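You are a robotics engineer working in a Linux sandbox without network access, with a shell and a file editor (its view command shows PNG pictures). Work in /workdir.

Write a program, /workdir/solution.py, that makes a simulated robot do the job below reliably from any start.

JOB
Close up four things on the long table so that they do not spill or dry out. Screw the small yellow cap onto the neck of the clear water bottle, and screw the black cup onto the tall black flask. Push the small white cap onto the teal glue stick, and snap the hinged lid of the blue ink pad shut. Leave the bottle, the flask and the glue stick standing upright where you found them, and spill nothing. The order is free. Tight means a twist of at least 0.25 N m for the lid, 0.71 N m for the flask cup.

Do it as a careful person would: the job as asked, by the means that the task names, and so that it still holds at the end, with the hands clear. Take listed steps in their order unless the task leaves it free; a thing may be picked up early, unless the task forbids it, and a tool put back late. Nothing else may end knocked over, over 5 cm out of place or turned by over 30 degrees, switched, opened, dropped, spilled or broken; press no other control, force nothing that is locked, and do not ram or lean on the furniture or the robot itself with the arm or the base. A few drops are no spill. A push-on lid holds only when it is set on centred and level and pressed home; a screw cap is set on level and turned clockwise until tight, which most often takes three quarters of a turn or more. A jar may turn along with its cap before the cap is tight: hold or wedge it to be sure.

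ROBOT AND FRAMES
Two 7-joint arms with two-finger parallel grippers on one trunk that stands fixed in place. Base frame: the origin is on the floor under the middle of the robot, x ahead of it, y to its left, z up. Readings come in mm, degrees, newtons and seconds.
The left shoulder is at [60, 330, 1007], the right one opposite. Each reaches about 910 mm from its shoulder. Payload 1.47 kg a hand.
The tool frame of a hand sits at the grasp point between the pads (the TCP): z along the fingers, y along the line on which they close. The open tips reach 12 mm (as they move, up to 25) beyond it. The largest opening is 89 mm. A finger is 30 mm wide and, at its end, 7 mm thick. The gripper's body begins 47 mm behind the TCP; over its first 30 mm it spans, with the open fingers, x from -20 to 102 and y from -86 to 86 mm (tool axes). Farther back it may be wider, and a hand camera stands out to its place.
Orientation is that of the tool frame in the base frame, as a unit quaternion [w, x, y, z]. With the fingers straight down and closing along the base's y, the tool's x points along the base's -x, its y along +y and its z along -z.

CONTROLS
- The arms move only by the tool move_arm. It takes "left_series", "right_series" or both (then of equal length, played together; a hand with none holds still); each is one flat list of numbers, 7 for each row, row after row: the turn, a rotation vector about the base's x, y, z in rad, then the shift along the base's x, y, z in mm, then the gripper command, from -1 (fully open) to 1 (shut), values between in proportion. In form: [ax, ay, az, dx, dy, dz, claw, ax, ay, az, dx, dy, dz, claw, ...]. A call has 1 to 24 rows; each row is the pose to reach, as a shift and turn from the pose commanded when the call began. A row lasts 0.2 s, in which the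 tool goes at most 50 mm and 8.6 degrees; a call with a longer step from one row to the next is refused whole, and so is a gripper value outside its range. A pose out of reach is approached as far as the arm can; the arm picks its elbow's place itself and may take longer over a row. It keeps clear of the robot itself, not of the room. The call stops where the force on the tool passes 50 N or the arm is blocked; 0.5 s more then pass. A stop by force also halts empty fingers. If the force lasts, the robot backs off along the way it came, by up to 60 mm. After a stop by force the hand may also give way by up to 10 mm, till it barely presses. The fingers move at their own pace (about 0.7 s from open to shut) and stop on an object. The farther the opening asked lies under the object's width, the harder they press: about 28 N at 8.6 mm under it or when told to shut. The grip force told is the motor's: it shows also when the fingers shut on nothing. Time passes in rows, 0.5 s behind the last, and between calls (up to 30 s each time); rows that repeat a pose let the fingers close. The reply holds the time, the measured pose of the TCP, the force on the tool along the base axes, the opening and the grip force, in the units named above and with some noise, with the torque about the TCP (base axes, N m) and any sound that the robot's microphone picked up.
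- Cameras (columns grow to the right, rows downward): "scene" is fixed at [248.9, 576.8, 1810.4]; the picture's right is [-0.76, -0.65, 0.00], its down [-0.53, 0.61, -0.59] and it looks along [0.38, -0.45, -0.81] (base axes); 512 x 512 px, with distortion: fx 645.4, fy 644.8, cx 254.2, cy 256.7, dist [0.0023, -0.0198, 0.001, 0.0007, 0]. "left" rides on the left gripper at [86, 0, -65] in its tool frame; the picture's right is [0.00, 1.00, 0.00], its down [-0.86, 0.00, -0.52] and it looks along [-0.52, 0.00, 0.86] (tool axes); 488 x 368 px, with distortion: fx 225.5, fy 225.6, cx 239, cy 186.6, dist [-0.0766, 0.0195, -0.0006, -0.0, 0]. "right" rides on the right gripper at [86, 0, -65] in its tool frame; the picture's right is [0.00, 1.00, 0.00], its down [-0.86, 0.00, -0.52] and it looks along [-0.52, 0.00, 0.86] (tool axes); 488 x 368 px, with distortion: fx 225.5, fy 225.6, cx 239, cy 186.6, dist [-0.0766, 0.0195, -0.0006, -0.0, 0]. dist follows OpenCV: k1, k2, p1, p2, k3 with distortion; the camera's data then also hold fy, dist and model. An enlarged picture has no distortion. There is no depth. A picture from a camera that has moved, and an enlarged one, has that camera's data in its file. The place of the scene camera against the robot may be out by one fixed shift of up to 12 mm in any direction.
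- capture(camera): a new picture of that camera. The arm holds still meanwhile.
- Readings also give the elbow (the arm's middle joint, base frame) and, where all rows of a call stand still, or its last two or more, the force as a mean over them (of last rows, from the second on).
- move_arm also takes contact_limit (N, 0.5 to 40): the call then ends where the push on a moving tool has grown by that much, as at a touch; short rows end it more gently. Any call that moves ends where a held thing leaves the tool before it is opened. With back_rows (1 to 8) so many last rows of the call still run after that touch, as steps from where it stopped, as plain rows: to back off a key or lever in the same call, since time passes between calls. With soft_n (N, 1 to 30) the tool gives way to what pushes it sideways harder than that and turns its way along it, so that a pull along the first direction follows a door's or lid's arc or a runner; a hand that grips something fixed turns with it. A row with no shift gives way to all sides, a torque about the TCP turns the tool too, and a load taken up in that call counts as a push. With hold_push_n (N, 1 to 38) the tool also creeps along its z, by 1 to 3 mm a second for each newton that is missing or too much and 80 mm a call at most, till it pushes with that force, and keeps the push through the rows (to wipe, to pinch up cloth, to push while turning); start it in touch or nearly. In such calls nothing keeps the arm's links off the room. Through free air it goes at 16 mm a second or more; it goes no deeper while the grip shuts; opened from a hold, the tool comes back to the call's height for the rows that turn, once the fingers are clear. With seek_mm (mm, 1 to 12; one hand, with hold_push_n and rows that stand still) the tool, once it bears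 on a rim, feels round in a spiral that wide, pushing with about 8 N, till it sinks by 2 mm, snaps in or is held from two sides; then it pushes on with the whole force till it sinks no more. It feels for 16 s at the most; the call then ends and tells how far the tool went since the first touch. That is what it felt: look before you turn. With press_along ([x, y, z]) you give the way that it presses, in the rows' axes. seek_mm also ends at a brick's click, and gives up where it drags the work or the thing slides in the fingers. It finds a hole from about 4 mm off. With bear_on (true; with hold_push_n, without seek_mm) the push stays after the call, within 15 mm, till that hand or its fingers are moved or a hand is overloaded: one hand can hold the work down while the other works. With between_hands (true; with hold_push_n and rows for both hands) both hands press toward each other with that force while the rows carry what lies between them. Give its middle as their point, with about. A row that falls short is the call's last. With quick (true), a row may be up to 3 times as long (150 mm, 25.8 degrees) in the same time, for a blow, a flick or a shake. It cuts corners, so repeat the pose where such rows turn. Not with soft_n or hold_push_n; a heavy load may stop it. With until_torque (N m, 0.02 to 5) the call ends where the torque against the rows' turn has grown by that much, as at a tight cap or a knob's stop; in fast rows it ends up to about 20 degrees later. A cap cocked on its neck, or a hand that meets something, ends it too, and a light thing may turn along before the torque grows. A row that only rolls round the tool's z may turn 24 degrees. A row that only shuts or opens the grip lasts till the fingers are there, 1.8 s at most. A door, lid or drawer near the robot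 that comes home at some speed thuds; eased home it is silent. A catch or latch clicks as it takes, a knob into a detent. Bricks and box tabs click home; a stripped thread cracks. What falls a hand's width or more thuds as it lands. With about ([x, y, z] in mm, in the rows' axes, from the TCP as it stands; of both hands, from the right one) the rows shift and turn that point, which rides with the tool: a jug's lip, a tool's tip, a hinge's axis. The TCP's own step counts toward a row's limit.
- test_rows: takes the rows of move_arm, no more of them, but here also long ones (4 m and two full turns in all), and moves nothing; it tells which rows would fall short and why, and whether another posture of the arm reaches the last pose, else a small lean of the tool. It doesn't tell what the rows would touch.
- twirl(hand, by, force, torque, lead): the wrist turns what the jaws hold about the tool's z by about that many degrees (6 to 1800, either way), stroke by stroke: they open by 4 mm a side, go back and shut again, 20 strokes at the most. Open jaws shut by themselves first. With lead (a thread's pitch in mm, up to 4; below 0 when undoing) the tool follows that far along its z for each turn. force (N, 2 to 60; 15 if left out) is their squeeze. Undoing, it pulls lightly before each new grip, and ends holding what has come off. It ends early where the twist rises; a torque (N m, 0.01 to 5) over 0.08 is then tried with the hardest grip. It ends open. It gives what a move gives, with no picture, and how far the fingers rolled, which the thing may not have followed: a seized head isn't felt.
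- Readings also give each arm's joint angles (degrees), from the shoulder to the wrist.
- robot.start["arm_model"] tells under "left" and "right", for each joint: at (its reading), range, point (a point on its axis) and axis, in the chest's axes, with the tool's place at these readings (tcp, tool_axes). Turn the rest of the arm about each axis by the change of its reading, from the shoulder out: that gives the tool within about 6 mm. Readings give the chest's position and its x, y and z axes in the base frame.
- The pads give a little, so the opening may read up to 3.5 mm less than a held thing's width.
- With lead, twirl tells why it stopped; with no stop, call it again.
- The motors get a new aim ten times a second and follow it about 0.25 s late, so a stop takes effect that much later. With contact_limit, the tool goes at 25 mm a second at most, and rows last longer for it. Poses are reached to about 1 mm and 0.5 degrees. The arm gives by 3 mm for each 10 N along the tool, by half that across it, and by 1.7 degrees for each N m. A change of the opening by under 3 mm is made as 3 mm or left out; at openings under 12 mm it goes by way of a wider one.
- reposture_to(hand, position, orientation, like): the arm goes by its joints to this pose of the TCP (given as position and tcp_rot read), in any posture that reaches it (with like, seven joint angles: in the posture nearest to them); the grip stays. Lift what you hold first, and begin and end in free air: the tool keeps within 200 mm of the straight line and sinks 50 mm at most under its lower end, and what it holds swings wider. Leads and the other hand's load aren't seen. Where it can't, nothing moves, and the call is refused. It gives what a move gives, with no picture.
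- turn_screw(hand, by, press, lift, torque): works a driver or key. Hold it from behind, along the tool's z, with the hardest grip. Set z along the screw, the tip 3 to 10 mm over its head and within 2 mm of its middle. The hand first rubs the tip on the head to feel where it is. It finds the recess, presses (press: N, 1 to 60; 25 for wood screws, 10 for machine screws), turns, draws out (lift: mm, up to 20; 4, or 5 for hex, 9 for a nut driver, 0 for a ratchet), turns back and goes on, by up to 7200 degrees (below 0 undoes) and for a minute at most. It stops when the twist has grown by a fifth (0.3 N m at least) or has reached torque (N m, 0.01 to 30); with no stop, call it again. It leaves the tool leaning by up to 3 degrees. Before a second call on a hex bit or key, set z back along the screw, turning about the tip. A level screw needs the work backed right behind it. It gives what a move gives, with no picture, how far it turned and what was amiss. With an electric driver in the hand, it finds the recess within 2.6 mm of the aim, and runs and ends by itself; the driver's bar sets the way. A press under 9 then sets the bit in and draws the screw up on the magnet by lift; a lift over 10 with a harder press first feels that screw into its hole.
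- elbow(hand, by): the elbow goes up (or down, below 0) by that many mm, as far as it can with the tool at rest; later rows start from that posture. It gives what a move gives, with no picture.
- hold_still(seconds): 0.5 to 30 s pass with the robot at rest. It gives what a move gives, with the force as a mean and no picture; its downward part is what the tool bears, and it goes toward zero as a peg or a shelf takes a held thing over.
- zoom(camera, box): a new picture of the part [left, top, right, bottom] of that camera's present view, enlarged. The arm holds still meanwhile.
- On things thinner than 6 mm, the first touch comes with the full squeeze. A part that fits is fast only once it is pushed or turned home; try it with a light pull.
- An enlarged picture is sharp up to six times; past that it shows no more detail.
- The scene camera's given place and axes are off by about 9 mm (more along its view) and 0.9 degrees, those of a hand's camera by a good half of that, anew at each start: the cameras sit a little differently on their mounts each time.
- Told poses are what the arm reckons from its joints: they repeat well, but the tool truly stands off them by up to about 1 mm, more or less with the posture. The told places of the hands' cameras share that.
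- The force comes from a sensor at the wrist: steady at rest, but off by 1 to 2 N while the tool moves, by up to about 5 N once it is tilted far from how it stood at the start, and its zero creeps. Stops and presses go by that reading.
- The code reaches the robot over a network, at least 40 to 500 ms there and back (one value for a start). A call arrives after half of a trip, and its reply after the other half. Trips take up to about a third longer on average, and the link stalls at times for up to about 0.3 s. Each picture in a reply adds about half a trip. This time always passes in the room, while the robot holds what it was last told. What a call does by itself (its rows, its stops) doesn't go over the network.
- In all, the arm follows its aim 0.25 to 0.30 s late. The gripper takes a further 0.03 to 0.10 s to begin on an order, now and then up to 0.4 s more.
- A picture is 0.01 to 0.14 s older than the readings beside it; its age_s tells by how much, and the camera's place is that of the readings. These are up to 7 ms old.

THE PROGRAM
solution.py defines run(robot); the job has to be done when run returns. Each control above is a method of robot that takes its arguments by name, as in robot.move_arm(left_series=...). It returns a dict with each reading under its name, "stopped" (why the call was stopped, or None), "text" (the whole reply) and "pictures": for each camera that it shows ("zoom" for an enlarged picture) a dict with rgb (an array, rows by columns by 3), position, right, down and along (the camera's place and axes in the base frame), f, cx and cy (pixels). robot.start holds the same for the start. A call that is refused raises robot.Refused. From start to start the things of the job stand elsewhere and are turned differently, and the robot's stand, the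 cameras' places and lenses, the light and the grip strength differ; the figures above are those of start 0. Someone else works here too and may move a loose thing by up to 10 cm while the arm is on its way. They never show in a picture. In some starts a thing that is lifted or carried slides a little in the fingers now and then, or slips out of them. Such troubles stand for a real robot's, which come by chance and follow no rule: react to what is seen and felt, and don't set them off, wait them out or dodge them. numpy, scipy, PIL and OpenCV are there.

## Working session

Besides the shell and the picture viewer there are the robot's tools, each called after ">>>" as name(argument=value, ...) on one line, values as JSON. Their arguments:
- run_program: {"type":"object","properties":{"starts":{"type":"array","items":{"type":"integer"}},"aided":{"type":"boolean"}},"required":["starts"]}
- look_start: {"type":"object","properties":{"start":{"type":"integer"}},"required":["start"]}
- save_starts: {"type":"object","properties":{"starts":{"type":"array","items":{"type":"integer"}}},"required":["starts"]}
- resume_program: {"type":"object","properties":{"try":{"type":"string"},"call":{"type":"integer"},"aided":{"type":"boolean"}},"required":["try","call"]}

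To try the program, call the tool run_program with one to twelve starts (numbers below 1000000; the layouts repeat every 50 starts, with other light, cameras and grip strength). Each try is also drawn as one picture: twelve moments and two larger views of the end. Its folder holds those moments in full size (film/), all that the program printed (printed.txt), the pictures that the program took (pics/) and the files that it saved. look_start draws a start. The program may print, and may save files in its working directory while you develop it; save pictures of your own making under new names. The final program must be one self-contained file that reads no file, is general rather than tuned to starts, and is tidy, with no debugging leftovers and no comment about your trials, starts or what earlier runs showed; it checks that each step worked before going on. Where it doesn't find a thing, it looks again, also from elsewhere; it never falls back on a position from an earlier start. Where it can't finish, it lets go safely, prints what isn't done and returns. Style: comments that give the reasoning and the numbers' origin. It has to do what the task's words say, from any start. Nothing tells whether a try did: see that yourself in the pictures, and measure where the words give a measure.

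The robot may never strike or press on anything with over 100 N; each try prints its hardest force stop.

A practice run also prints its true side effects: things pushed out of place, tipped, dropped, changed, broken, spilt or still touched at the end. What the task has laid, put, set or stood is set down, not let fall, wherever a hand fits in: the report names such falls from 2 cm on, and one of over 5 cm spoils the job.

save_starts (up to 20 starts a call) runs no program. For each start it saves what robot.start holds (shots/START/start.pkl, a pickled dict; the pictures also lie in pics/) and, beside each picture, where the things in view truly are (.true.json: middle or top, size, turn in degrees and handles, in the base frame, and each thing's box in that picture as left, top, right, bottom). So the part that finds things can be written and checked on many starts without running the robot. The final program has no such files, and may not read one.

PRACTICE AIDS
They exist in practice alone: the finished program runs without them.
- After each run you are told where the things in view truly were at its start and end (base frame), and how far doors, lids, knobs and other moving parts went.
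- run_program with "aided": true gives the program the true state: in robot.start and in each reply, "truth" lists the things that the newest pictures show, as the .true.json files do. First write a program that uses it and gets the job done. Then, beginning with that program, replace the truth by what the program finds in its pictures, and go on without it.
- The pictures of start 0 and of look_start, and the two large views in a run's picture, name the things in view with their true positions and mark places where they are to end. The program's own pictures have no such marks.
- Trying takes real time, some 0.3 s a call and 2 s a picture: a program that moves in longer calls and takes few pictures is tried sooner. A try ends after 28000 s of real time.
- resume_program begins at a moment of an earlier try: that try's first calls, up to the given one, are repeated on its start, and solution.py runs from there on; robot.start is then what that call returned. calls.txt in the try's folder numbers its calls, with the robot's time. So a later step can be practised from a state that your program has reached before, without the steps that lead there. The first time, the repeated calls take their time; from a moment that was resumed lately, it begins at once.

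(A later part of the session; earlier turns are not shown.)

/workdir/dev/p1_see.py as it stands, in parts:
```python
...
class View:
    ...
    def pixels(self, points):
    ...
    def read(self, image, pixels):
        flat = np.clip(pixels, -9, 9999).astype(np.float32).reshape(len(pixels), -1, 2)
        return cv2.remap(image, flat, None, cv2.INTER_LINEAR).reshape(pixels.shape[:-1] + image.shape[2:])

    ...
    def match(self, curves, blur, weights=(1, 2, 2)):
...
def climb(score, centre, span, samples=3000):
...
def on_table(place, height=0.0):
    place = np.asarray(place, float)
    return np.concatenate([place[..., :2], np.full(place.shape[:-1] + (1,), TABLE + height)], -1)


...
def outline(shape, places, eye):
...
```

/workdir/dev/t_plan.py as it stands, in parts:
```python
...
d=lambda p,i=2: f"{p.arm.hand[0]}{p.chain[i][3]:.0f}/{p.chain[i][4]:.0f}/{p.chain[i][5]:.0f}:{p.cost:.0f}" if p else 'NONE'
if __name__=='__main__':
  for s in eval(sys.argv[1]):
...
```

```bash
cd /workdir; cat dev/p3_job.py
```

```text
Grip = namedtuple("Grip", "height width opening tilts")
GRIPS = {
    "yellow": Grip(26.8, 31.5, 55, (0, 18)),
    "white": Grip(33, 24.5, 48, (0, 20, 32, 45)),
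    "cup": Grip(55, 72.5, OPEN, (0, 18, 32)),
    "bottle": Grip(210, 28, 56, (20, 32, 45)),
    "capped bottle": Grip(215, 31.5, 58, (20, 32, 45)),
    "flask": Grip(230, 55.5, 82, (20, 32, 45)),
    "capped flask": Grip(242, 72.5, OPEN, (20, 32, 45)),
}
BULK = {
    "yellow": [(16, 13)], "white": [(12.5, 29)], "cup": [(37, 66)], "glue": [(12.5, 97)],
    "bottle": [(32, 160), (19, 217)], "flask": [(38, 265)],
}
Cap = namedtuple("Cap", "name rim seated home tight aim stiffness")
CAPS = {
    "bottle": Cap("yellow", 213, 206, 203.3, 0.25, 0.38, 0.015),
    "flask": Cap("cup", 253, 203, 199.2, 0.71, 0.92, 0.05),
    "glue": Cap("white", 89, 69, 68, None, None, None),
}
FOUND = {"pad": 0.2, "bottle": 0.12, "flask": 0.15, "glue": 0.2, "yellow": 0.25, "white": 0.25, "cup": 0.18}
HOLD_HEIGHT, HOLD_TILT = 120, 75
HOLD_WIDTH = {"bottle": 61.5, "flask": 74.1}
Plan = namedtuple("Plan", "cost arm chain joints")
Fetch = namedtuple("Fetch", "cost pick put")
Screw = namedtuple("Screw", "cost hold fetch twist")


def grip_height(shape, tilt):
    grip, tilt = GRIPS[shape], np.radians(tilt)
    return max(grip.height, fingertip(grip.width) * np.cos(tilt) + 16 * np.sin(tilt) + 2)


def outward(pose):
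    return np.array([np.cos(np.radians(pose[3])), np.sin(np.radians(pose[3])), 0])


def as_posts(balls):
    return np.c_[balls[:, :2], balls[:, 3], balls[:, 2] - balls[:, 3], balls[:, 2] + balls[:, 3]]


def cheapest(plans):
    return min(filter(None, plans), key=lambda plan: plan.cost, default=None)


class Planner:
    def __init__(self, arms):
        self.arms, self.place, self.found = arms, {}, {}
        self.capped, self.shut, self.failed = set(), set(), []

    def shape(self, name):
        if name == "pad":
            return "shut pad" if name in self.shut else name
        return "capped " + name if name in self.capped else name

    def posts(self, *skip, **moved):
        posts = [(0, 0, 1, 0, 1)]
        for name, place in {**self.place, **moved}.items():
            if name in skip:
                continue
            if name != "pad":
                posts += [(*place[:2], radius, TABLE, TABLE + height) for radius, height in BULK[name]]
                continue
            parts = [(x, y, 22, 19) for x in (-18, 18) for y in (-38, -13, 13, 38)]
            if "pad" not in self.shut:
                parts += [(47, y, 13, 85) for y in np.linspace(-46, 46, 7)]
            posts += [(*(place[:2] + turn(place[2] * UP)[:2, :2] @ (x, y)), radius, TABLE, TABLE + height)
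                      for x, y, radius, height in parts]
        return np.array(posts, float)

    def choose(self, options, balls, posts, need=5):
        ranked = []
        for cost, arm, chain in options:
            stretch = max(arm.stretch(pose) for pose in chain)
            space = clearance(np.array(chain), balls, posts) if stretch < 638 else 0
            if space > need:
                cost += 3 * max(0, 30 - space) + max(0, arm.stretch(chain[len(chain) // 2]) - 590)
                cost += 60 * sum(np.abs(pose - chain[0]).max() < 8 for pose in self.failed)
                ranked.append(Plan(cost, arm, chain, None))
        for plan in sorted(ranked, key=lambda plan: plan.cost)[:6]:
            joints = plan.arm.postures(plan.chain)
            if joints and room(np.concatenate([plan.arm.forearm(q) for q in joints]), posts) > 15:
                return plan._replace(joints=joints)
        return None

    def stances(self, arm, point, tilts, swerves=(0, 20, 40, 60, 80, 100), roll=0):
        for tilt, swerve in itertools.product(tilts, {s * a for a in swerves for s in (1, -1)}):
            yield 0.5 * tilt + 0.2 * abs(swerve), np.r_[point, arm.bearing(point) + swerve, tilt, roll]

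    def pick(self, arm, name, tilt, posts):
        point = on_table(self.place[name], grip_height(name, tilt))
        options = [(cost, arm, [arm.above(backed(pose, 70)), backed(pose, 70), pose])
                   for cost, pose in self.stances(arm, point, [tilt])]
        return self.choose(options, hand_balls(GRIPS[name].opening), posts)

    def put(self, arm, vessel, place, tilt, posts):
        cap, options = CAPS[vessel], []
        for cost, seat in self.stances(arm, on_table(place, cap.home + grip_height(cap.name, tilt)), [tilt]):
            over = shifted(seat, (cap.rim - cap.home + 15) * UP)
            look = shifted(over, 20 * UP - 62 * outward(over))
            options.append((cost, arm, [arm.above(look), look, over, seat, backed(seat, 70)]))
        return self.choose(options, hand_balls(GRIPS[cap.name].opening), posts)

    def fetch(self, arms, vessel, place, posts):
        cap, plans = CAPS[vessel].name, []
        for arm, tilt in itertools.product(arms, GRIPS[cap].tilts):
            if plans and 1.0 * tilt > min(plan.cost for plan in plans):
                continue
            put = self.put(arm, vessel, place, tilt, np.r_[self.posts(cap, vessel), posts])
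            pick = put and self.pick(arm, cap, tilt, np.r_[self.posts(cap, **{vessel: place}), posts])
            if pick:
                plans.append(Fetch(pick.cost + put.cost, pick, put))
        return cheapest(plans)

    def push_on(self):
        return self.fetch(self.arms, "glue", self.place["glue"], np.zeros((0, 5)))

    def screw_on(self, vessel, place):
        cap = CAPS[vessel]
        top, holder = sorted(self.arms, key=lambda arm: np.linalg.norm(arm.shoulder[:2] - self.found[cap.name][:2]))
        seat = np.r_[on_table(place, cap.home + GRIPS[cap.name].height), top.bearing(place), 0, 0]
        if top.stretch(backed(seat, 70)) > 630:
            return None
        options = []
        for cost, pose in self.stances(holder, on_table(place, HOLD_HEIGHT), [HOLD_TILT], (0, 15, 30, 45), 180):
            pose = shifted(pose, -3 * outward(pose))
            options.append((cost, holder, [holder.above(backed(pose, 110), HIGH + 30), backed(pose, 110), pose]))
        hold = self.choose(options, hand_balls(OPEN), self.posts(vessel), need=8)
        if not hold:
            return None
        held_by = as_posts(np.r_[place_balls(hand_balls(OPEN), hold.chain[-1][None]), holder.forearm(hold.joints[-1])])
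        chain = [top.above(backed(seat, 70)), backed(seat, 70), seat, turned(seat, 150), seat, turned(seat, -150)]
        twist = self.choose([(0, top, chain)], hand_balls(OPEN), np.r_[self.posts(cap.name, vessel), held_by])
        if not twist or vessel in self.capped:
            return twist and Screw(hold.cost + twist.cost, hold, None, twist)
        fetch = self.fetch([top], vessel, place, held_by)
        return fetch and Screw(hold.cost + fetch.cost + twist.cost, hold, fetch, twist)

    def inside(self, points, margin):
        corners = np.array([p[:2] for p in self.found.values()])
        sides = ConvexHull(corners, qhull_options="QJ").equations
        return (points @ sides[:, :2].T + sides[:, 2]).max(-1) < margin

    def low_path(self, name, goal, lift):
        start, radius = self.place[name][:2], BULK[name][0][0]
        posts = self.posts(name)
        posts = posts[(posts[:, 4] > TABLE + lift - 12) | (posts[:, 3] == 0)]
        random = np.random.default_rng(0)
        bends = np.array([start, goal[:2]]) + random.normal(size=(1500, 2, 2)) * random.uniform(0, 150, (1500, 1, 1))
        bends[0] = np.linspace(start, goal[:2], 4)[1:3]
        paths = np.concatenate([np.tile(start, (1500, 1, 1)), bends, np.tile(goal[:2], (1500, 1, 1))], 1)
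        steps = np.diff(paths, axis=1)
        points = (paths[:, :-1, None] + steps[:, :, None] * np.linspace(0, 1, 16)[:, None]).reshape(1500, -1, 2)
        gaps = np.linalg.norm(points[:, :, None] - posts[:, :2], axis=-1) - posts[:, 2] - radius
        spare = (gaps - np.minimum(np.minimum(gaps[0, 0], gaps[0, -1]) - 1, 14)).min((1, 2))
        costs = np.linalg.norm(steps, axis=-1).sum(1) + 6 * np.maximum(0, 35 - gaps.min(2)).mean(1)
        costs[(spare < 0) | ~self.inside(points, 25).all(1)] = np.inf
        if np.isinf(costs.min()):
            return None
        return paths[costs.argmin()] if costs.argmin() else paths[0, ::3]

    def carry(self, name, goal):
        shape = self.shape(name)
        grip = GRIPS[shape]
        for lift in (15, 45, 105):
            path = self.low_path(name, goal, lift)
            if path is None:
                continue
            options = []
            for arm in self.arms:
                farthest = max(path, key=lambda p: np.linalg.norm(p - arm.shoulder[:2]))
                for cost, pose in self.stances(arm, on_table(farthest), grip.tilts, (0, 20, 40, 60)):
                    way = [np.r_[on_table(point, grip_height(shape, pose[4])), pose[3:]] for point in path]
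                    start, end = backed(way[0], 70), backed(way[-1], 70)
                    options.append((cost + 2 * (lift - 15), arm, [arm.above(start), start, way[0],
                                    *(shifted(p, lift * UP) for p in way), way[-1], end, arm.above(end)]))
            plan = self.choose(options, hand_balls(grip.opening), self.posts(name))
            if plan:
                return plan
        return None

    def free_spots(self, name):
        spots = np.mgrid[200:900:20.0, -500:600:20.0].reshape(2, -1).T
        spots = spots[self.inside(spots, 10)]
        posts = self.posts(name)
        gaps = (np.linalg.norm(spots[:, None] - posts[:, :2], axis=-1) - posts[:, 2]).min(1) - BULK[name][0][0]
        return np.c_[spots, np.zeros(len(spots))][gaps > 25], gaps[gaps > 25]

    def bring_near(self, vessel):
        spots, gaps = self.free_spots(vessel)
        reach = np.max([np.linalg.norm(spots[:, :2] - arm.shoulder[:2], axis=1) for arm in self.arms], 0)
        costs = 0.3 * np.linalg.norm(spots - self.place[vessel], axis=1) + np.abs(reach - 600) - np.minimum(gaps, 80)
        found = []
        for _ in range(40):
            spot = spots[costs.argmin()]
            costs[np.linalg.norm(spots - spot, axis=1) < 30] = np.inf
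            work = self.screw_on(vessel, spot)
            plan = work and self.carry(vessel, spot)
            if plan:
                found.append(plan._replace(cost=plan.cost + work.cost))
            if len(found) == 3 or np.isinf(costs.min()):
                break
        return cheapest(found)

    def sweep(self, arm, aside, angles):
        place = self.place["pad"]
        back = turn(place[2] * UP)[:, 0]
        pose = np.r_[on_table(place) + aside * np.cross(UP, back), angles]
        axes = orientation(pose)
        half, drop = np.abs(np.array([back, UP]) @ axes[:, :2]) @ (16, 7)
        corners = [(65 + 22 * np.tan(np.radians(pose[4])), 60), (42, 66), (21, 64), (5, 57), (-8, 46), (-30, 36)]
        way = [shifted(pose, (x + half) * back + (z + drop) * UP - fingertip(0) * axes[:, 2]) for x, z in corners]
        look, press = backed(way[0], 100), shifted(way[-1], -18 * UP - (half - 7) * back)
        return [arm.above(look), look, backed(way[0], 45), *way, shifted(press, 12 * UP), press, backed(press, 100)]

    def snap(self):
        options = [(cost + 0.5 * abs(aside) + 0.1 * abs(roll), arm, self.sweep(arm, aside, pose[3:]))
                   for arm, aside, roll in itertools.product(self.arms, (0, -22, 22, -42, 42), (0, 90, -90))
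                   for cost, pose in self.stances(arm, on_table(self.place["pad"]), (0, 18, 32), (0, 30), roll)]
        return self.choose(options, hand_balls(0), self.posts("pad"))
```

```bash
cd /workdir; cat dev/p4_do.py
```

```text
Hold = namedtuple("Hold", "foot upright seen")
WORDS = {"pad": "ink pad", "glue": "glue stick", "bottle": "water bottle", "flask": "flask",
         "yellow": "yellow cap", "white": "white cap", "cup": "black cup"}


class Job(Planner):
    def __init__(self, robot):
        super().__init__([Arm(robot, hand) for hand in HANDS])
        self.robot, self.home, self.troubles = robot, {}, dict.fromkeys(WORDS, 0)

    def park(self, arm):
        pose = np.array([380, 390 * arm.side, 1230, -15 * arm.side, 35, 0.0])
        if not arm.parked:
            arm.swing(pose, arm.postures([pose])[0])
            arm.parked = True

    def glances(self):
        yield [arm.view() for arm in self.arms]
        for x, y, z, yaw, tilt in ((440, 110, 1230, 0, 35), (520, 330, 1180, 0, 50)):
            views = []
            for arm in self.arms:
                parked = arm.pose
                arm.go(np.array([x, y * arm.side, z, yaw, tilt, 0]))
                views.append(arm.view())
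                arm.go(parked)
            yield views

    def survey(self, views=()):
        views, last = list(views), self.place
        loose = [cap.name for vessel, cap in CAPS.items() if vessel not in self.capped]
        for more in self.glances():
            views += more
            self.place, sure = {}, True
            for name in ["pad", *CAPS, *loose]:
                taken = [(place, BULK[name][0][0] + (25 if other == "pad" else BULK[other][0][0] - 8))
                         for other, place in self.place.items()]
                place, quality = search(self.shape(name), views, taken, last.get(name))
                same = name in last and np.linalg.norm(place[:2] - last[name][:2]) < 12
                if quality > FOUND[name]:
                    self.place[name] = last[name] if same else place
                sure &= quality > FOUND[name] and (same or len(views) >= 4)
            if sure:
                break
        self.found = {**self.place, **self.found}

    def locate(self, arm, name, shape, span=14):
        place = self.place[name]
        corners = outline(shape, place + [(a * span, b * span, 0) for a in (1, -1) for b in (1, -1)], arm.eye)
        view = arm.view(corners)
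        weights = (0.2, 0, 3) if "bottle top" in shape else (1, 2, 2)
        best, quality = climb(lambda trials, blur: view.match(outline(shape, trials, view.eye), blur, weights),
                              place, [span, span, 20 * (name == "pad")])
        if quality < 0.3:
            raise Trouble(f"the {WORDS[name]} is not where it was")
        self.place[name] = best
        return view

    def enter(self, plan, opening):
        arm = plan.arm
        self.tried = plan.chain[0]
        arm.swing(plan.chain[0], plan.joints[0])
        arm.parked = False
        arm.grip(opening)
        arm.check(plan.chain[1:])
        arm.go(plan.chain[1])

    def withdraw(self, arm):
        if arm.parked:
            return
        if arm.at[2] < HIGH - 10:
            arm.move(backed(arm.pose, 110 if arm.angles[1] > 60 else 70), 20)
        arm.go(arm.above(arm.pose, HIGH + 30 * (arm.angles[1] > 60)), within=10)
        arm.grip(OPEN)
        self.park(arm)

    def close_on(self, arm, name, width):
        arm.grip(0)
        if abs(arm.gap - width) > 3.5:
            gap = arm.gap
            arm.grip(min(OPEN, max(gap, width) + 22))
            raise Trouble(f"the fingers shut to {gap:.0f} mm on the {WORDS[name]}, not {width:.0f}")

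    def take(self, plan, name):
        arm, shape = plan.arm, self.shape(name)
        grip = GRIPS[shape]
        self.enter(plan, grip.opening)
        self.locate(arm, name, shape + " top" if name in CAPS else shape)
        pose = np.r_[self.place[name][:2], plan.chain[2][2:]]
        arm.go(backed(pose, 45), 20, within=1)
        arm.go(pose, 10, within=0.8, contact_limit=8)
        self.close_on(arm, name, grip.width)
        arm.load = name

    def touch_down(self, arm, depth, limit=3):
        return arm.move(shifted(arm.pose, -depth * UP), 2.5, contact_limit=limit)

    def let_go(self, arm):
        arm.grip(GRIPS[self.shape(arm.load)].opening)
        arm.load = None

    def shift(self, plan, name):
        arm = plan.arm
        self.take(plan, name)
        if name in CAPS:
            self.home.setdefault(name, self.place[name])
        lifted = plan.chain[3:-3]
        arm.go(np.r_[arm.at[:2], lifted[0][2:]], 4)
        for pose in lifted[1:]:
            arm.go(pose, 12)
        self.place[name] = np.r_[arm.at[:2], 0]
        if not self.touch_down(arm, arm.at[2] - plan.chain[2][2] + 6):
            raise Trouble(f"the {WORDS[name]} did not meet the table")
        self.let_go(arm)

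    def in_hand(self, arm, name, foot, upright, view=None):
        parts = OUTLINES[name]
        if view is None:
            middle = arm.at + arm.axes @ foot
            curves = middle + round_outline(parts, (arm.eye - middle)[None])
            view = arm.view(np.array([curves + 9 * d for d in np.r_[np.eye(3), -np.eye(3)]]))
        eye = (view.eye - view.tcp) @ view.tool

        def score(trials, blur):
            frames = turn(trials[:, 3:] * (0, 1, 0)) @ upright
            curves = round_outline(parts, np.einsum("ni,nij->nj", eye - trials[:, :3], frames))
            points = trials[:, None, None, :3] + curves @ np.swapaxes(frames, 1, 2)[:, None]
            return view.match(view.tcp + points @ view.tool.T, blur)

        return climb(score, np.r_[foot, 0], [7, 1, 7, 15], 9000)

    def cross(self, arm, goal, name):
        balls = np.r_[hand_balls(GRIPS[name].width), [[0, 0, GRIPS[name].height - 15, BULK[name][0][0] + 12]]]
        for level in (goal[2], goal[2] + 50, goal[2] + 100, HIGH):
            chain = [arm.pose, arm.above(arm.pose, level), arm.above(goal, level), goal]
            if clearance(np.array(chain[1:3]), balls, self.posts(name)) > 12:
                break
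        arm.check(chain[1:])
        for pose in chain[1:]:
            arm.go(pose, 25)

    def set_on(self, fetch, vessel):
        arm, cap = fetch.pick.arm, CAPS[vessel]
        self.take(fetch.pick, cap.name)
        view = self.locate(arm, cap.name, cap.name, 5)
        foot, upright = (on_table(self.place[cap.name]) - arm.at) @ arm.axes, arm.axes.T
        first, _ = self.in_hand(arm, cap.name, foot, upright, view)
        self.way_back = [fetch.pick.chain[1], shifted(arm.pose, 12 * UP)]
        arm.go(shifted(arm.pose, 12 * UP), 4)
        arm.go(fetch.pick.chain[1], 20)
        _, look, over, _, _ = fetch.put.chain
        self.cross(arm, look, cap.name)
        for _ in range(3):
            self.locate(arm, vessel, vessel if vessel == "glue" else vessel + " top")
            now, quality = self.in_hand(arm, cap.name, foot, upright)
            slide = now - first
            if np.linalg.norm(slide / (1, 1, 1, 2)) < 1.2:
                slide *= 0
            pose = over + (0, 0, 0, 0, slide[3], 0)
            pose[:3] = on_table(self.place[vessel], cap.rim + 4) - orientation(pose) @ (foot + slide[:3])
            arm.go(shifted(pose, 11 * UP), 15)
            arm.go(pose, 5, within=0.5)
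            depth = cap.rim + 4 - cap.seated
            touched = self.touch_down(arm, depth + 5)
            if touched and pose[2] - arm.at[2] > depth - 2.5:
                self.capped.add(vessel)
                del self.place[cap.name]
                return arm.at + arm.axes @ (foot + slide[:3])
            arm.go(shifted(pose, 11 * UP), 8)
            arm.go(look, 20)
        raise Trouble(f"the {WORDS[cap.name]} does not go onto the {WORDS[vessel]}")

    def press(self, arm, rest, force):
        start, heard = arm.at[2], False
        for _ in range(20):
            if heard or arm.force[2] - rest > force or start - arm.at[2] > 8:
                break
            heard = arm.nudge(-2.5 * UP) is None and "snap" in arm.reply.get("heard", "")
        reached = arm.force[2] - rest
        arm.nudge(max(reached, 0) / 1.3 * UP)
        return heard or reached > force

    def close_glue(self, fetch):
        arm = fetch.pick.arm
        self.set_on(fetch, "glue")
        pressed = self.press(arm, arm.force[2] - 3, 28)
        self.let_go(arm)
        self.place["glue"] = np.r_[arm.at[:2], 0]
        arm.go(backed(arm.pose, 70), 10)
        self.locate(arm, "glue", "capped glue")
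        if not pressed:
            raise Trouble("the white cap did not snap home")
        self.shut.add("glue")

    def close_pad(self, plan):
        arm, before = plan.arm, self.place["pad"]
        self.enter(plan, 0)
        self.locate(arm, "pad", "pad")
        spin = turn((self.place["pad"] - before) * UP)
        chain = [np.r_[on_table(self.place["pad"]) + spin @ (pose[:3] - on_table(before)), pose[3:]] for pose in plan.chain]
        arm.go(chain[2], 20)
        for pose in chain[3:-2]:
            arm.go(pose, 8, contact_limit=10)
        rest = arm.force[2]
        pressed = self.touch_down(arm, 20, 5) and self.press(arm, rest, 18)
        high = arm.at[2] - chain[-2][2]
        if not pressed or abs(high) > 3:
            raise Trouble(f"the lid of the ink pad stopped {high:.0f} mm from shut")
        arm.go(chain[-1], 15)
        self.locate(arm, "pad", "shut pad")
        self.shut.add("pad")

    def steady(self, plan, vessel):
        arm, before = plan.arm, self.place[vessel]
        self.enter(plan, OPEN)
        self.locate(arm, vessel, self.shape(vessel))
        pose = shifted(plan.chain[2], self.place[vessel] - before)
        arm.go(backed(pose, 60), 20, within=1)
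        arm.go(pose, 10, within=0.8, contact_limit=6)
        self.close_on(arm, vessel, HOLD_WIDTH[vessel])

    def stroke(self, arm, degrees, step, push, **options):
        poses = [turned(arm.pose, -a) for a in np.linspace(0, degrees, int(np.ceil(degrees / step)) + 1)[1:]]
        before = arm.angles[0]
        arm.follow(np.array(poses), hold_push_n=push, press_along=[0, 0, -1], **options)
        return before - arm.angles[0]

    def tighten(self, arm, vessel, foot):
        cap = CAPS[vessel]
        grip, total = GRIPS[cap.name], 0
        for _ in range(4):
            pose = np.r_[foot + grip.height * UP, arm.bearing(foot), 0, 0]
            arm.go(pose)
            spare = 163 - arm.side * arm.joints[6]
            arm.go(turned(pose, spare), within=0.6)
            rest = arm.twist
            self.close_on(arm, cap.name, grip.width)
            arm.load, left, push = cap.name, 325, 5
            while left > 12 and arm.twist - rest < 0.4 * cap.aim:
                left -= max(5, self.stroke(arm, min(left, 120), 6, push, until_torque=0.3 * cap.aim))
            for _ in range(12):
                twist = arm.twist - rest
                if twist > cap.aim or left < 0:
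                    break
                left -= self.stroke(arm, np.clip((cap.aim - twist) / cap.stiffness + 1, 2, 10), 2, push)
                if arm.twist - rest < twist + 0.02:
                    push = min(push + 6, 23)
            twist, total = arm.twist - rest, total + 325 - left
            foot = np.r_[foot[:2], arm.at[2] - grip.height]
            self.let_go(arm)
            arm.nudge(push / 1.3 * UP)
            if twist > 1.1 * cap.tight:
                return twist, foot[2] - TABLE - cap.home
        raise Trouble(f"the {WORDS[cap.name]} does not get tight")

    def close_screw(self, plan, vessel):
        arm, cap = plan.twist.arm, CAPS[vessel]
        self.home.setdefault(vessel, self.place[vessel])
        self.steady(plan.hold, vessel)
        if plan.fetch:
            foot = self.set_on(plan.fetch, vessel)
            self.let_go(arm)
        else:
            self.enter(plan.twist, GRIPS[cap.name].opening)
            self.locate(arm, vessel, f"capped {vessel} top")
            foot = on_table(self.place[vessel], cap.seated)
        twist, high = self.tighten(arm, vessel, foot)
        if high > 2.5:
            raise Trouble(f"the {WORDS[cap.name]} jams {high:.0f} mm too high")
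        print(f"The {WORDS[cap.name]} is on the {WORDS[vessel]}, tight with {twist:.2f} N m.")
        self.shut.add(vessel)

    def clear_away(self):
        for arm in sorted(self.arms, key=lambda arm: arm.angles[1] > 60):
            if arm.load and arm.gap > 10:
                if arm.load not in CAPS and arm.load in self.place and arm.at[2] > TABLE + 70:
                    self.cross(arm, self.way_back[0], arm.load)
                    arm.go(self.way_back[1], 15)
                self.touch_down(arm, 125 if arm.load in CAPS else 20)
            if arm.load:
                self.let_go(arm)
            elif arm.angles[1] > 60:
                arm.grip(OPEN)
            self.withdraw(arm)

    def away(self, name):
        return name in self.home and name in self.place and np.linalg.norm(self.place[name] - self.home[name]) > 15

    def small_steps(self):
        steps = []
        if self.wanted("pad"):
            steps.append((self.snap(), "pad", self.close_pad))
        if self.wanted("glue") and "glue" not in self.capped:
            steps.append((self.push_on(), "glue", self.close_glue))
        return [step for step in steps if step[0]]

    def wanted(self, name):
        ready = name == "pad" or name in self.capped or CAPS[name].name in self.place
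        return name in self.place and ready and name not in self.shut and self.troubles[name] < 4

    def next_step(self):
        small = self.small_steps()
        for step in small:
            if step[0].cost < 55:
                return step
        for vessel in sorted(HOLD_WIDTH, key=lambda name: not self.away(name)):
            if self.wanted(vessel):
                here = self.screw_on(vessel, self.place[vessel])
                near = None if here and (here.cost < 130 or self.away(vessel)) else self.bring_near(vessel)
                if near and (not here or near.cost < here.cost):
                    return near, vessel, lambda plan: self.shift(plan, vessel)
                if here:
                    return here, vessel, lambda plan: self.close_screw(plan, vessel)
            if self.away(vessel) and self.troubles[vessel] < 7:
                now, self.place[vessel] = self.place[vessel], self.home[vessel]
                later = {name: plan.cost for plan, name, _ in self.small_steps()}
                self.place[vessel] = now
                for step in small:
                    if step[0].cost < later.get(step[1], np.inf) - 5:
                        return step
                back = self.carry(vessel, self.home[vessel])
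                if back:
                    return back, vessel, lambda plan: self.shift(plan, vessel)
        return small[0] if small else None

    def work(self):
        views = [view for arm in self.arms for view in arm.calibrate()]
        for arm in self.arms:
            self.park(arm)
        for _ in range(30):
            self.survey(views)
            views = []
            step = self.next_step()
            if step is None:
                return
            plan, name, action = step
            try:
                action(plan)
            except (Trouble, self.robot.Refused) as trouble:
                print(f"At the {WORDS[name]}: {trouble}")
                self.troubles[name] += 1
                self.failed.append(self.tried)
            self.clear_away()


def run(robot):
    job = Job(robot)
    try:
        job.work()
    except (Trouble, robot.Refused) as trouble:
        print(f"Cannot go on: {trouble}")
    undone = [f"the {WORDS[name]} is not closed" for name in ("pad", *CAPS) if name not in job.shut]
    undone += [f"the {WORDS[name]} is not back in its place" for name in CAPS if job.away(name)]
    print("Not done: " + "; ".join(undone) + "." if undone else "All four are closed and in their places.")
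```

View /workdir/runs/015_start4/film.png

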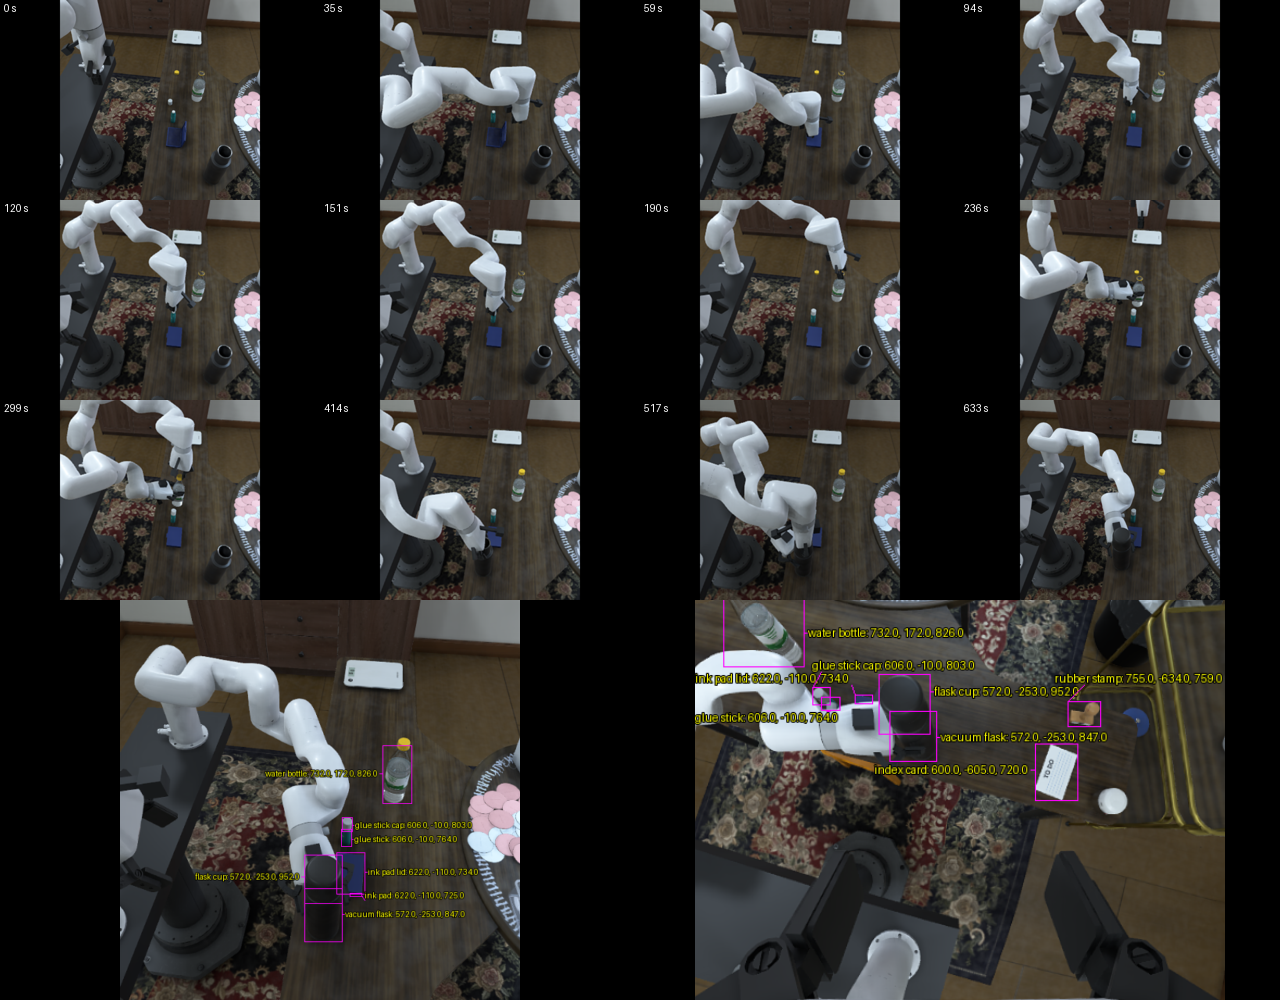

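```bash
cd /workdir; grep -v "torque grew" runs/015_start4/printed.txt | cut -c1-200 | head -105; grep -n "^#\? *31[5-9]\|^#\? *32" runs/015_start4/calls.txt | cut -c1-250
```

```text
cal left [-0.5, 0.1, 2.5] [ 0.04  0.03 -0.8 ] 0.54
cal right [-1.5, -1.2, -3.4] [-0.26  0.24 -0.62] 0.56
#8 t21 survey pad 0.68[624, -110] bottle 0.23(2) flask 0.39(2) glue 0.69(0) yellow 0.77[600, 370] cup 0.39[580, -448] white 0.60[580, 110]
STEP pad Plan cost 0 r[21.3, 0.0, 0.0] n12
  #13 r locate pad q0.32 moved[-3.5, -1.2, 0.5] err[0.5, -1.2] sag[0.9, 0.4, -0.5]
  #22 move_arm stopped=stopped in row 9 (right hand): the force on the tool changed by as much as was asked; the commanded pose now lies on the row's line, as far along as t heard=thud
  #22 touch True at[597.4, -109.7, 760.3] F[-0.2, -0.1, 0.3]
  #28 press True at[597.2, -109.9, 762.0] F[0.3, 0.0, 0.0]
  #30 r locate shut pad q0.56 moved[2.5, 0.0, 0.3] err[0.5, 0.0] sag[0.7, 0.5, -0.6]
#36 t78 survey pad 0.62(2) bottle 0.24(2) flask 0.15(1) glue 0.64(0) yellow 0.76[598, 368] cup 0.20(1) white 0.62(2)
STEP glue Fetch cost 0 l[-22.9, 0.0, 0.0] l[-31.9, 0.0, 0.0] n0
  #41 l locate white q0.57 moved[-0.7, 0.1, 0.0] err[-0.7, 0.1] sag[1.0, -1.1, -0.9]
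  #45 grip white gap 24.5 f28.0 F[-0.1, 0.1, 0.0]
  #46 l locate white q0.31 moved[-0.4, -0.5, 0.0] err[-0.4, -1.5] sag[1.1, -1.1, -1.2]
  #46 in_hand white q0.53 foot[-1.0, -0.4, 32.4] d[-1.0, 0.4, 1.6, 2.5] ([-1.0, -0.4, 17.4], 0)
  #53 l locate glue q0.45 moved[-0.2, 0.3, 0.0] err[-0.2, 0.3] sag[0.9, -1.1, -1.5]
  #54 in_hand white q0.52 foot[-1.0, -0.4, 32.4] d[-1.2, 0.4, 1.7, 2.4] ([-0.6, 0.1, 17.5], 0)
  #57 touch True at[606.6, -11.5, 833.9] F[-0.4, 0.1, 0.4]
  #60 l locate glue q0.43 moved[-0.2, 0.0, 0.0] err[-0.2, 0.0] sag[1.3, -1.4, -1.5]
  #61 in_hand white q0.52 foot[-1.0, -0.4, 32.4] d[-1.2, 0.4, 1.7, 2.4] ([-0.7, -0.2, 17.3], 0)
  #64 touch True at[607.5, -11.4, 834.0] F[-0.3, 0.3, 0.8]
  #67 l locate glue q0.46 moved[-0.2, 0.3, 0.0] err[-0.2, 0.3] sag[1.0, -1.4, -1.2]
  #68 in_hand white q0.51 foot[-1.0, -0.4, 32.4] d[-1.2, 0.4, 1.7, 2.4] ([-0.1, -0.0, 17.9], 0)
  #73 touch True at[607.0, -10.8, 822.0] F[0.0, 0.0, 0.4]
  #77 move_arm stopped=None heard=snap
  #78 press True at[607.3, -11.0, 822.4] F[0.0, 0.0, -0.4]
  #81 l locate capped glue q0.80 moved[-2.0, 1.5, 0.0] err[-0.7, 0.5] sag[1.1, -1.1, -1.2]
#87 t170 survey pad 0.58(2) bottle 0.24(2) flask 0.13(1) glue 0.64(0) yellow 0.76(2) cup 0.19(1)
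STEP bottle Plan cost 138 l[-13.4, 20.0, 0.0] n8
  #92 l locate bottle top q0.64 moved[-0.9, 0.8, 0.0] err[-0.9, 0.8] sag[0.8, -0.8, -0.9]
  #95 grip bottle gap 26.9 f28.0 F[-0.5, -0.2, 0.1]
  #98 touch True at[620.5, 119.5, 930.1] F[-0.2, 0.0, -2.6]
#105 t211 survey pad 0.58(2) bottle 0.32(2) flask 0.14(4) glue 0.63(0) yellow 0.76(3) cup 0.19(1)
STEP bottle Screw cost 128 r[23.8, 75.0, 180.0] l[4.2, 0.0, 0.0] l[-120.6, 0.0, 0.0] l[-20.6, 0.0, 0.0] n0
  #110 r locate bottle q0.36 moved[7.7, 0.2, 0.0] err[5.9, 1.1] sag[0.9, 0.3, -0.4]
  #113 grip bottle gap 63.3 f28.0 F[-0.2, 0.1, 0.9]
  #118 l locate yellow q0.76 moved[-0.6, -0.7, 0.0] err[-0.6, -0.7] sag[1.0, -1.0, -1.4]
  #121 grip yellow gap 31.5 f27.3 F[0.0, 0.1, 0.1]
  #122 l locate yellow q0.63 moved[-0.5, -0.6, 0.0] err[-0.5, -0.6] sag[1.1, -1.1, -1.0]
  #122 in_hand yellow q0.63 foot[-0.2, -0.5, 27.2] d[-0.7, 0.6, 0.2, -0.1] ([-0.2, -0.5, 20.2], 0)
  #129 l locate bottle top q0.62 moved[1.8, 0.6, 0.0] err[1.8, -0.4] sag[0.8, -1.4, -1.3]
  #130 in_hand yellow q0.65 foot[-0.2, -0.5, 27.2] d[-0.6, 0.6, 0.1, 0.1] ([0.1, 0.8, 20.7], 0)
  #133 touch True at[621.9, 119.9, 953.3] F[0.4, 0.0, 0.5]
  #138 grip yellow gap 31.1 f27.9 F[-0.3, -0.4, 0.1]
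  #139 stroke 120->120 push5 z952.0 T0.04 F[-2.0, 0.4, 5.1] j7 42
  #140 stroke 120->120 push5 z950.8 T0.04 F[-1.9, 0.4, 5.6] j7 -73
  #141 stroke 85->9 push5 z950.7 T-0.16 F[-0.1, 0.0, 0.2] j7 -81
  #142 stroke 77->2 push5 z950.6 T-0.19 F[0.0, 0.4, 0.5] j7 -84
  #143 stroke 72->2 push5 z950.6 T-0.23 F[0.0, 0.8, 0.6] j7 -86
  #144 stroke 67->2 push5 z950.6 T-0.23 F[0.3, 0.5, 0.4] j7 -88
  #145 stroke 62->2 push5 z950.6 T-0.23 F[0.2, 0.5, 0.2] j7 -90
  #146 stroke 57->2 push5 z950.5 T-0.33 F[0.1, 0.4, 0.4] j7 -92
  #147 stroke 52->2 push5 z950.5 T-0.34 F[0.1, 0.1, 0.3] j7 -94
  #148 stroke 47->2 push5 z950.5 T-0.34 F[0.3, 0.2, 0.1] j7 -96
  #149 stroke 42->2 push5 z950.5 T-0.26 F[0.3, 0.6, 0.3] j7 -98
  #150 stroke 37->2 push5 z950.4 T-0.23 F[0.1, 0.7, 0.3] j7 -100
  #151 stroke 32->2 push5 z950.3 T-0.19 F[0.1, 0.5, -0.1] j7 -101
  #152 stroke 27->2 push5 z950.3 T-0.12 F[0.4, 0.0, 0.3] j7 -103
  #153 stroke 22->1 push5 z950.3 T-0.10 F[-0.1, 0.0, 0.0] j7 -104
  #154 stroke 17->1 push5 z950.3 T-0.14 F[1.0, 0.1, 0.3] j7 -105
  #155 stroke 10->8 push5 z950.1 T0.77 F[0.3, -0.1, 4.9] j7 -114
The yellow cap is on the water bottle, tight with 0.77 N m.
#168 t342 survey pad 0.58(2) bottle 0.38(0) flask 0.14(4) glue 0.64(0) cup 0.19(1)
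STEP bottle Plan cost 10 l[-13.4, 20.0, 0.0] n8
  #173 l locate capped bottle top q0.72 moved[0.3, -0.4, 0.0] err[0.3, -0.4] sag[1.3, -1.4, -1.0]
  #177 grip bottle gap 31.1 f28.5 F[-0.5, 0.1, -0.3]
  #180 touch True at[732.4, 170.0, 934.8] F[-0.5, 0.4, -2.7]
#187 t381 survey pad 0.58(2) bottle 0.26(2) flask 0.14(1) glue 0.63(0) cup 0.19(1)
STEP flask Plan cost 83 r[3.2, 20.0, 0.0] n8
  #192 r locate flask top q0.32 moved[6.3, 0.8, 0.0] err[6.3, 0.8] sag[1.0, 0.4, -0.0]
  #195 grip flask gap 56.0 f27.9 F[-0.5, -0.1, 0.3]
  #198 touch True at[579.7, -280.8, 950.2] F[0.2, 0.1, -5.1]
#205 t421 survey pad 0.58(2) bottle 0.25(0) flask 0.13(0) glue 0.63(0) cup 0.16(1)
STEP flask Screw cost 73 l[-34.5, 75.0, 180.0] r[-12.8, 0.0, 0.0] r[5.5, 0.0, 0.0] r[5.5, 0.0, 0.0] n0
  #210 l locate flask q0.42 moved[4.3, -2.7, 0.0] err[2.7, -2.5] sag[1.1, -1.4, -1.4]
  #213 grip flask gap 72.8 f27.7 F[-2.0, -0.1, 1.3]
  #218 r locate cup q0.29 moved[-0.0, -2.0, 0.0] err[-0.0, -1.0] sag[0.7, 0.4, -0.1]
  #221 grip cup gap 72.1 f27.8 F[0.2, -0.3, -0.4]
  #222 r locate cup q0.36 moved[-0.1, -0.3, 0.0] err[-0.1, -0.3] sag[0.5, 0.1, -0.4]
  #222 in_hand cup q0.40 foot[-0.3, -0.5, 54.7] d[2.0, 0.3, -1.0, 5.5] ([-0.2, -0.3, 21.7], 0)
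  #229 r locate flask top q0.43 moved[4.5, 1.3, 0.0] err[4.5, 1.3] sag[0.9, 0.1, -0.4]
  #230 in_hand cup q0.47 foot[-0.3, -0.5, 54.7] d[0.8, 0.1, -0.1, 3.3] ([-0.6, -0.2, 21.1], 0)
  #234 touch True at[585.2, -281.0, 978.3] F[-1.5, -0.6, -0.5]
  #241 grip cup gap 73.5 f27.7 F[-0.1, -1.2, 2.2]
  #242 stroke 120->120 push5 z977.4 T0.03 F[2.2, -1.1, 5.1] j7 -43
  #243 stroke 120->120 push5 z976.2 T0.05 F[2.0, -3.3, 4.9] j7 76
  #244 stroke 85->85 push5 z975.1 T0.03 F[-0.4, -2.1, 4.9] j7 160
  #245 stroke 10->10 push5 z975.0 T0.16 F[-0.7, -2.1, 4.2] j7 170
  #253 grip cup gap 73.5 f27.9 F[-0.3, -0.5, 0.2]
  #254 stroke 120->4 push5 z975.5 T-0.47 F[-0.2, -0.2, 0.5] j7 -157
  #255 stroke 120->2 push5 z975.6 T-0.49 F[1.4, 0.2, -0.3] j7 -155
  #256 stroke 120->3 push5 z975.6 T-0.53 F[1.0, -0.5, -0.6] j7 -152
  #257 stroke 120->2 push5 z975.6 T-0.50 F[0.4, 1.0, -0.2] j7 -150
  #258 stroke 120->2 push5 z975.6 T-0.66 F[0.8, 0.4, -0.1] j7 -147
  #259 stroke 120->3 push5 z975.7 T-0.70 F[1.3, 0.4, 0.2] j7 -144
  #260 stroke 120->3 push5 z975.6 T-0.73 F[1.5, 1.3, -0.2] j7 -141
  #261 stroke 120->3 push5 z975.6 T-0.48 F[-0.6, -0.2, 0.1] j7 -138
  #262 stroke 120->3 push5 z975.6 T-0.47 F[0.6, 0.3, 0.3] j7 -136
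  #263 stroke 120->2 push5 z975.4 T-0.45 F[1.4, 0.2, 0.4] j7 -134
  #264 stroke 120->2 push5 z975.4 T-0.19 F[0.4, -0.5, 0.3] j7 -132
  #265 stroke 120->2 push5 z975.4 T-0.59 F[1.3, 0.1, -0.5] j7 -130
  #266 stroke 120->3 push5 z975.2 T-0.74 F[1.6, -0.6, -0.1] j7 -127
  #267 stroke 120->3 push5 z975.2 T-0.49 F[1.2, -0.3, 0.0] j7 -124
  #268 stroke 120->2 push5 z974.9 T-0.35 F[0.5, -0.9, 0.4] j7 -122
  #269 stroke 120->2 push5 z975.0 T-0.59 F[1.6, -0.2, -0.3] j7 -120
32:32 73.5 s move_arm
315:315 616.0 s move_arm
316:316 617.2 s move_arm
317:317 619.6 s move_arm
318:318 621.8 s move_arm
319:319 623.3 s move_arm
320:320 625.4 s move_arm
321:321 627.1 s move_arm
322:322 628.6 s move_arm
323:323 630.8 s reposture_to
324:324 632.5 s move_arm
```

```bash
cd /workdir; cat > dev/ov.py <<'EOF'
# overlay of truth outline (green) and fit (red) on logged locate pictures:  ov.py run out n1 n2 ...
import sys,pickle,glob,numpy as np,cv2
exec(open('/workdir/dev/p1_see.py').read())
def load(run): return pickle.load(open(glob.glob(f'/workdir/runs/{run}*/log.pkl')[0],'rb'))
def draw(im,v,curves,col,S):
    for c in v.pixels(curves).reshape(-1,curves.shape[-2],2):
        for p in c: cv2.circle(im,tuple(int(round(x)) for x in ((p+0.5)*S-0.5)),1,col,-1)
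def show(e,S=1.0,gamma=0.6):
    v=View(e['pic'],e['mount']); im=e['pic']['rgb'].astype(float)/255; im=(im/np.percentile(im,99.5)).clip(0,1)**gamma
    im=cv2.resize((im*255).astype(np.uint8),None,fx=S,fy=S,interpolation=cv2.INTER_CUBIC)
    t=e['tag']
    if t and t[0]=='locate':
        _,name,shape,p0=t
        w=(0.2,0,3) if 'bottle top' in shape else (1,2,2)
        b,q=climb(lambda tr,bl:v.match(outline(shape,tr,v.eye),bl,w),p0,[14,14,20*(name=='pad')])
        draw(im,v,outline(shape,b[None],v.eye),(255,0,0),S)
        txt=f"{e['n']} {shape} q{q:.2f}"
        if name in e['true']:
            tp=np.r_[e['true'][name]['centre'][:2],0.]
            draw(im,v,outline(shape,tp[None],v.eye),(0,255,0),S); txt+=f" err{np.round(b-tp,1)[:2]}"
        cv2.putText(im,txt,(4,14),0,0.45,(255,255,0),1)
    return im
def mont(ims,cols,out):
    h=max(i.shape[0] for i in ims); w=max(i.shape[1] for i in ims)
    M=np.zeros((h*((len(ims)+cols-1)//cols),w*cols,3),np.uint8)
    for k,i in enumerate(ims): M[k//cols*h:k//cols*h+i.shape[0],k%cols*w:k%cols*w+i.shape[1]]=i
    cv2.imwrite(out,M[...,::-1])
if __name__=='__main__':
    L=load(sys.argv[1]); ns=[int(a) for a in sys.argv[3:]]
    ims=[show(e) for e in L if e['n'] in ns]; print([i.shape for i in ims])
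    mont(ims,3,sys.argv[2])
EOF
python dev/ov.py 015 /tmp/o.png 13 110 192 210 218 229
```

```text
[(372, 488, 3), (372, 488, 3), (372, 488, 3), (372, 488, 3), (372, 488, 3), (372, 488, 3)]
```

View /tmp/o.png

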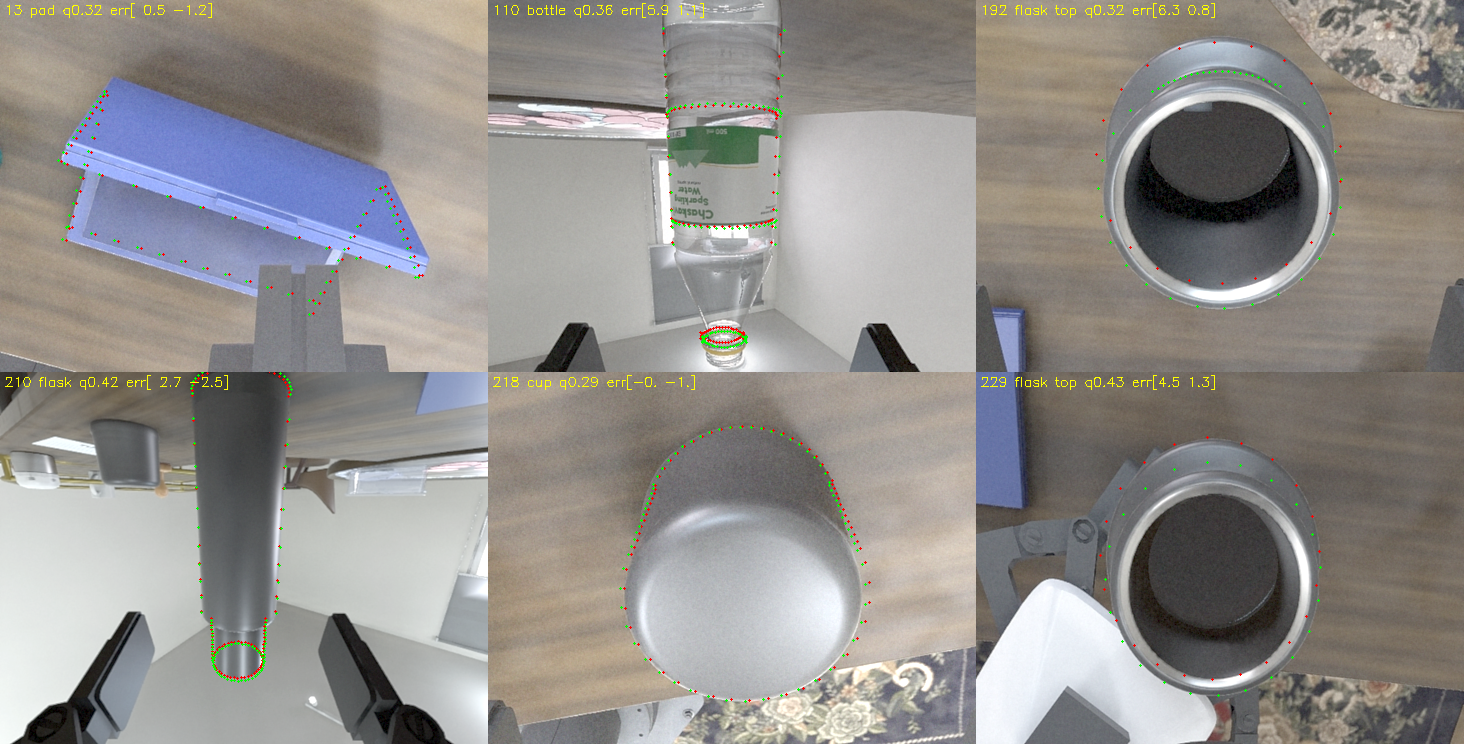

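```bash
cd /workdir; cat > dev/rings.py <<'EOF'
# score of horizontal circles (r,h) at the true place, over logged pictures: rings.py shape r0 r1 h0 h1 runs...
import sys; exec(open('/workdir/dev/ov.py').read().split("if __name__")[0])
shape=sys.argv[1]; r0,r1,h0,h1=map(float,sys.argv[2:6])
E=[e for r in sys.argv[6:] for e in load(r) if e['tag'] and e['tag'][0]=='locate' and e['tag'][2] in shape.split(',')]
R,H=np.meshgrid(np.arange(r0,r1,.25),np.arange(h0,h1,.5))
out=[]
for half in (0,1):
  tot=0
  for e in E:
    v=View(e['pic'],e['mount']); tp=on_table(e['true'][e['tag'][1]]['centre']); d=v.eye-tp
    a=np.arctan2(d[1],d[0])+np.pi*half+np.linspace(-1.5,1.5,40)
    P=tp+np.stack([R.ravel()[:,None]*np.cos(a),R.ravel()[:,None]*np.sin(a),H.ravel()[:,None]+0*a],-1)
    tot=tot+v.match(P[:,None],1.5).reshape(R.shape)/len(E)
  im=cv2.applyColorMap((np.clip(tot,0,1)*255).astype(np.uint8),cv2.COLORMAP_JET)[::-1]
  im=cv2.resize(im,(500,500),interpolation=cv2.INTER_NEAREST); out.append(im[...,::-1].copy())
  if half==0: t0=tot
t=(t0+tot)/2
from scipy.ndimage import maximum_filter
pk=np.argwhere((t==maximum_filter(t,5))&(t>0.25)); pk=sorted(pk.tolist(),key=lambda k:-t[tuple(k)])[:10]
print(len(E),[(R[tuple(k)],H[tuple(k)],round(float(t[tuple(k)]),2)) for k in pk])
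mont(out,2,'/tmp/r.png')
EOF
python dev/rings.py "flask top" 18 40 190 262 015 | sed 's/np.float64//g'; python dev/rings.py "bottle top" 8 20 190 220 015| sed 's/np.float64//g'; python dev/ov.py 015 /tmp/o.png 92 129 173 53 46 81
```

```text
2 [((21.75), (257.5), 0.7), ((24.25), (259.0), 0.66), ((23.75), (251.0), 0.52), ((36.0), (204.5), 0.41), ((26.5), (257.0), 0.41), ((26.25), (252.5), 0.4), ((36.75), (197.0), 0.4), ((32.75), (229.0), 0.34), ((34.5), (223.0), 0.34), ((28.75), (247.0), 0.33)]
2 [((15.0), (203.5), 0.57), ((14.0), (207.5), 0.55), ((14.25), (210.0), 0.55), ((14.5), (197.0), 0.51), ((13.25), (201.0), 0.51), ((14.25), (194.0), 0.51), ((13.0), (198.5), 0.51), ((11.75), (203.0), 0.47), ((12.5), (193.5), 0.46), ((11.0), (205.5), 0.45)]
[(372, 488, 3), (372, 488, 3), (372, 488, 3), (372, 488, 3), (372, 488, 3), (372, 488, 3)]
```

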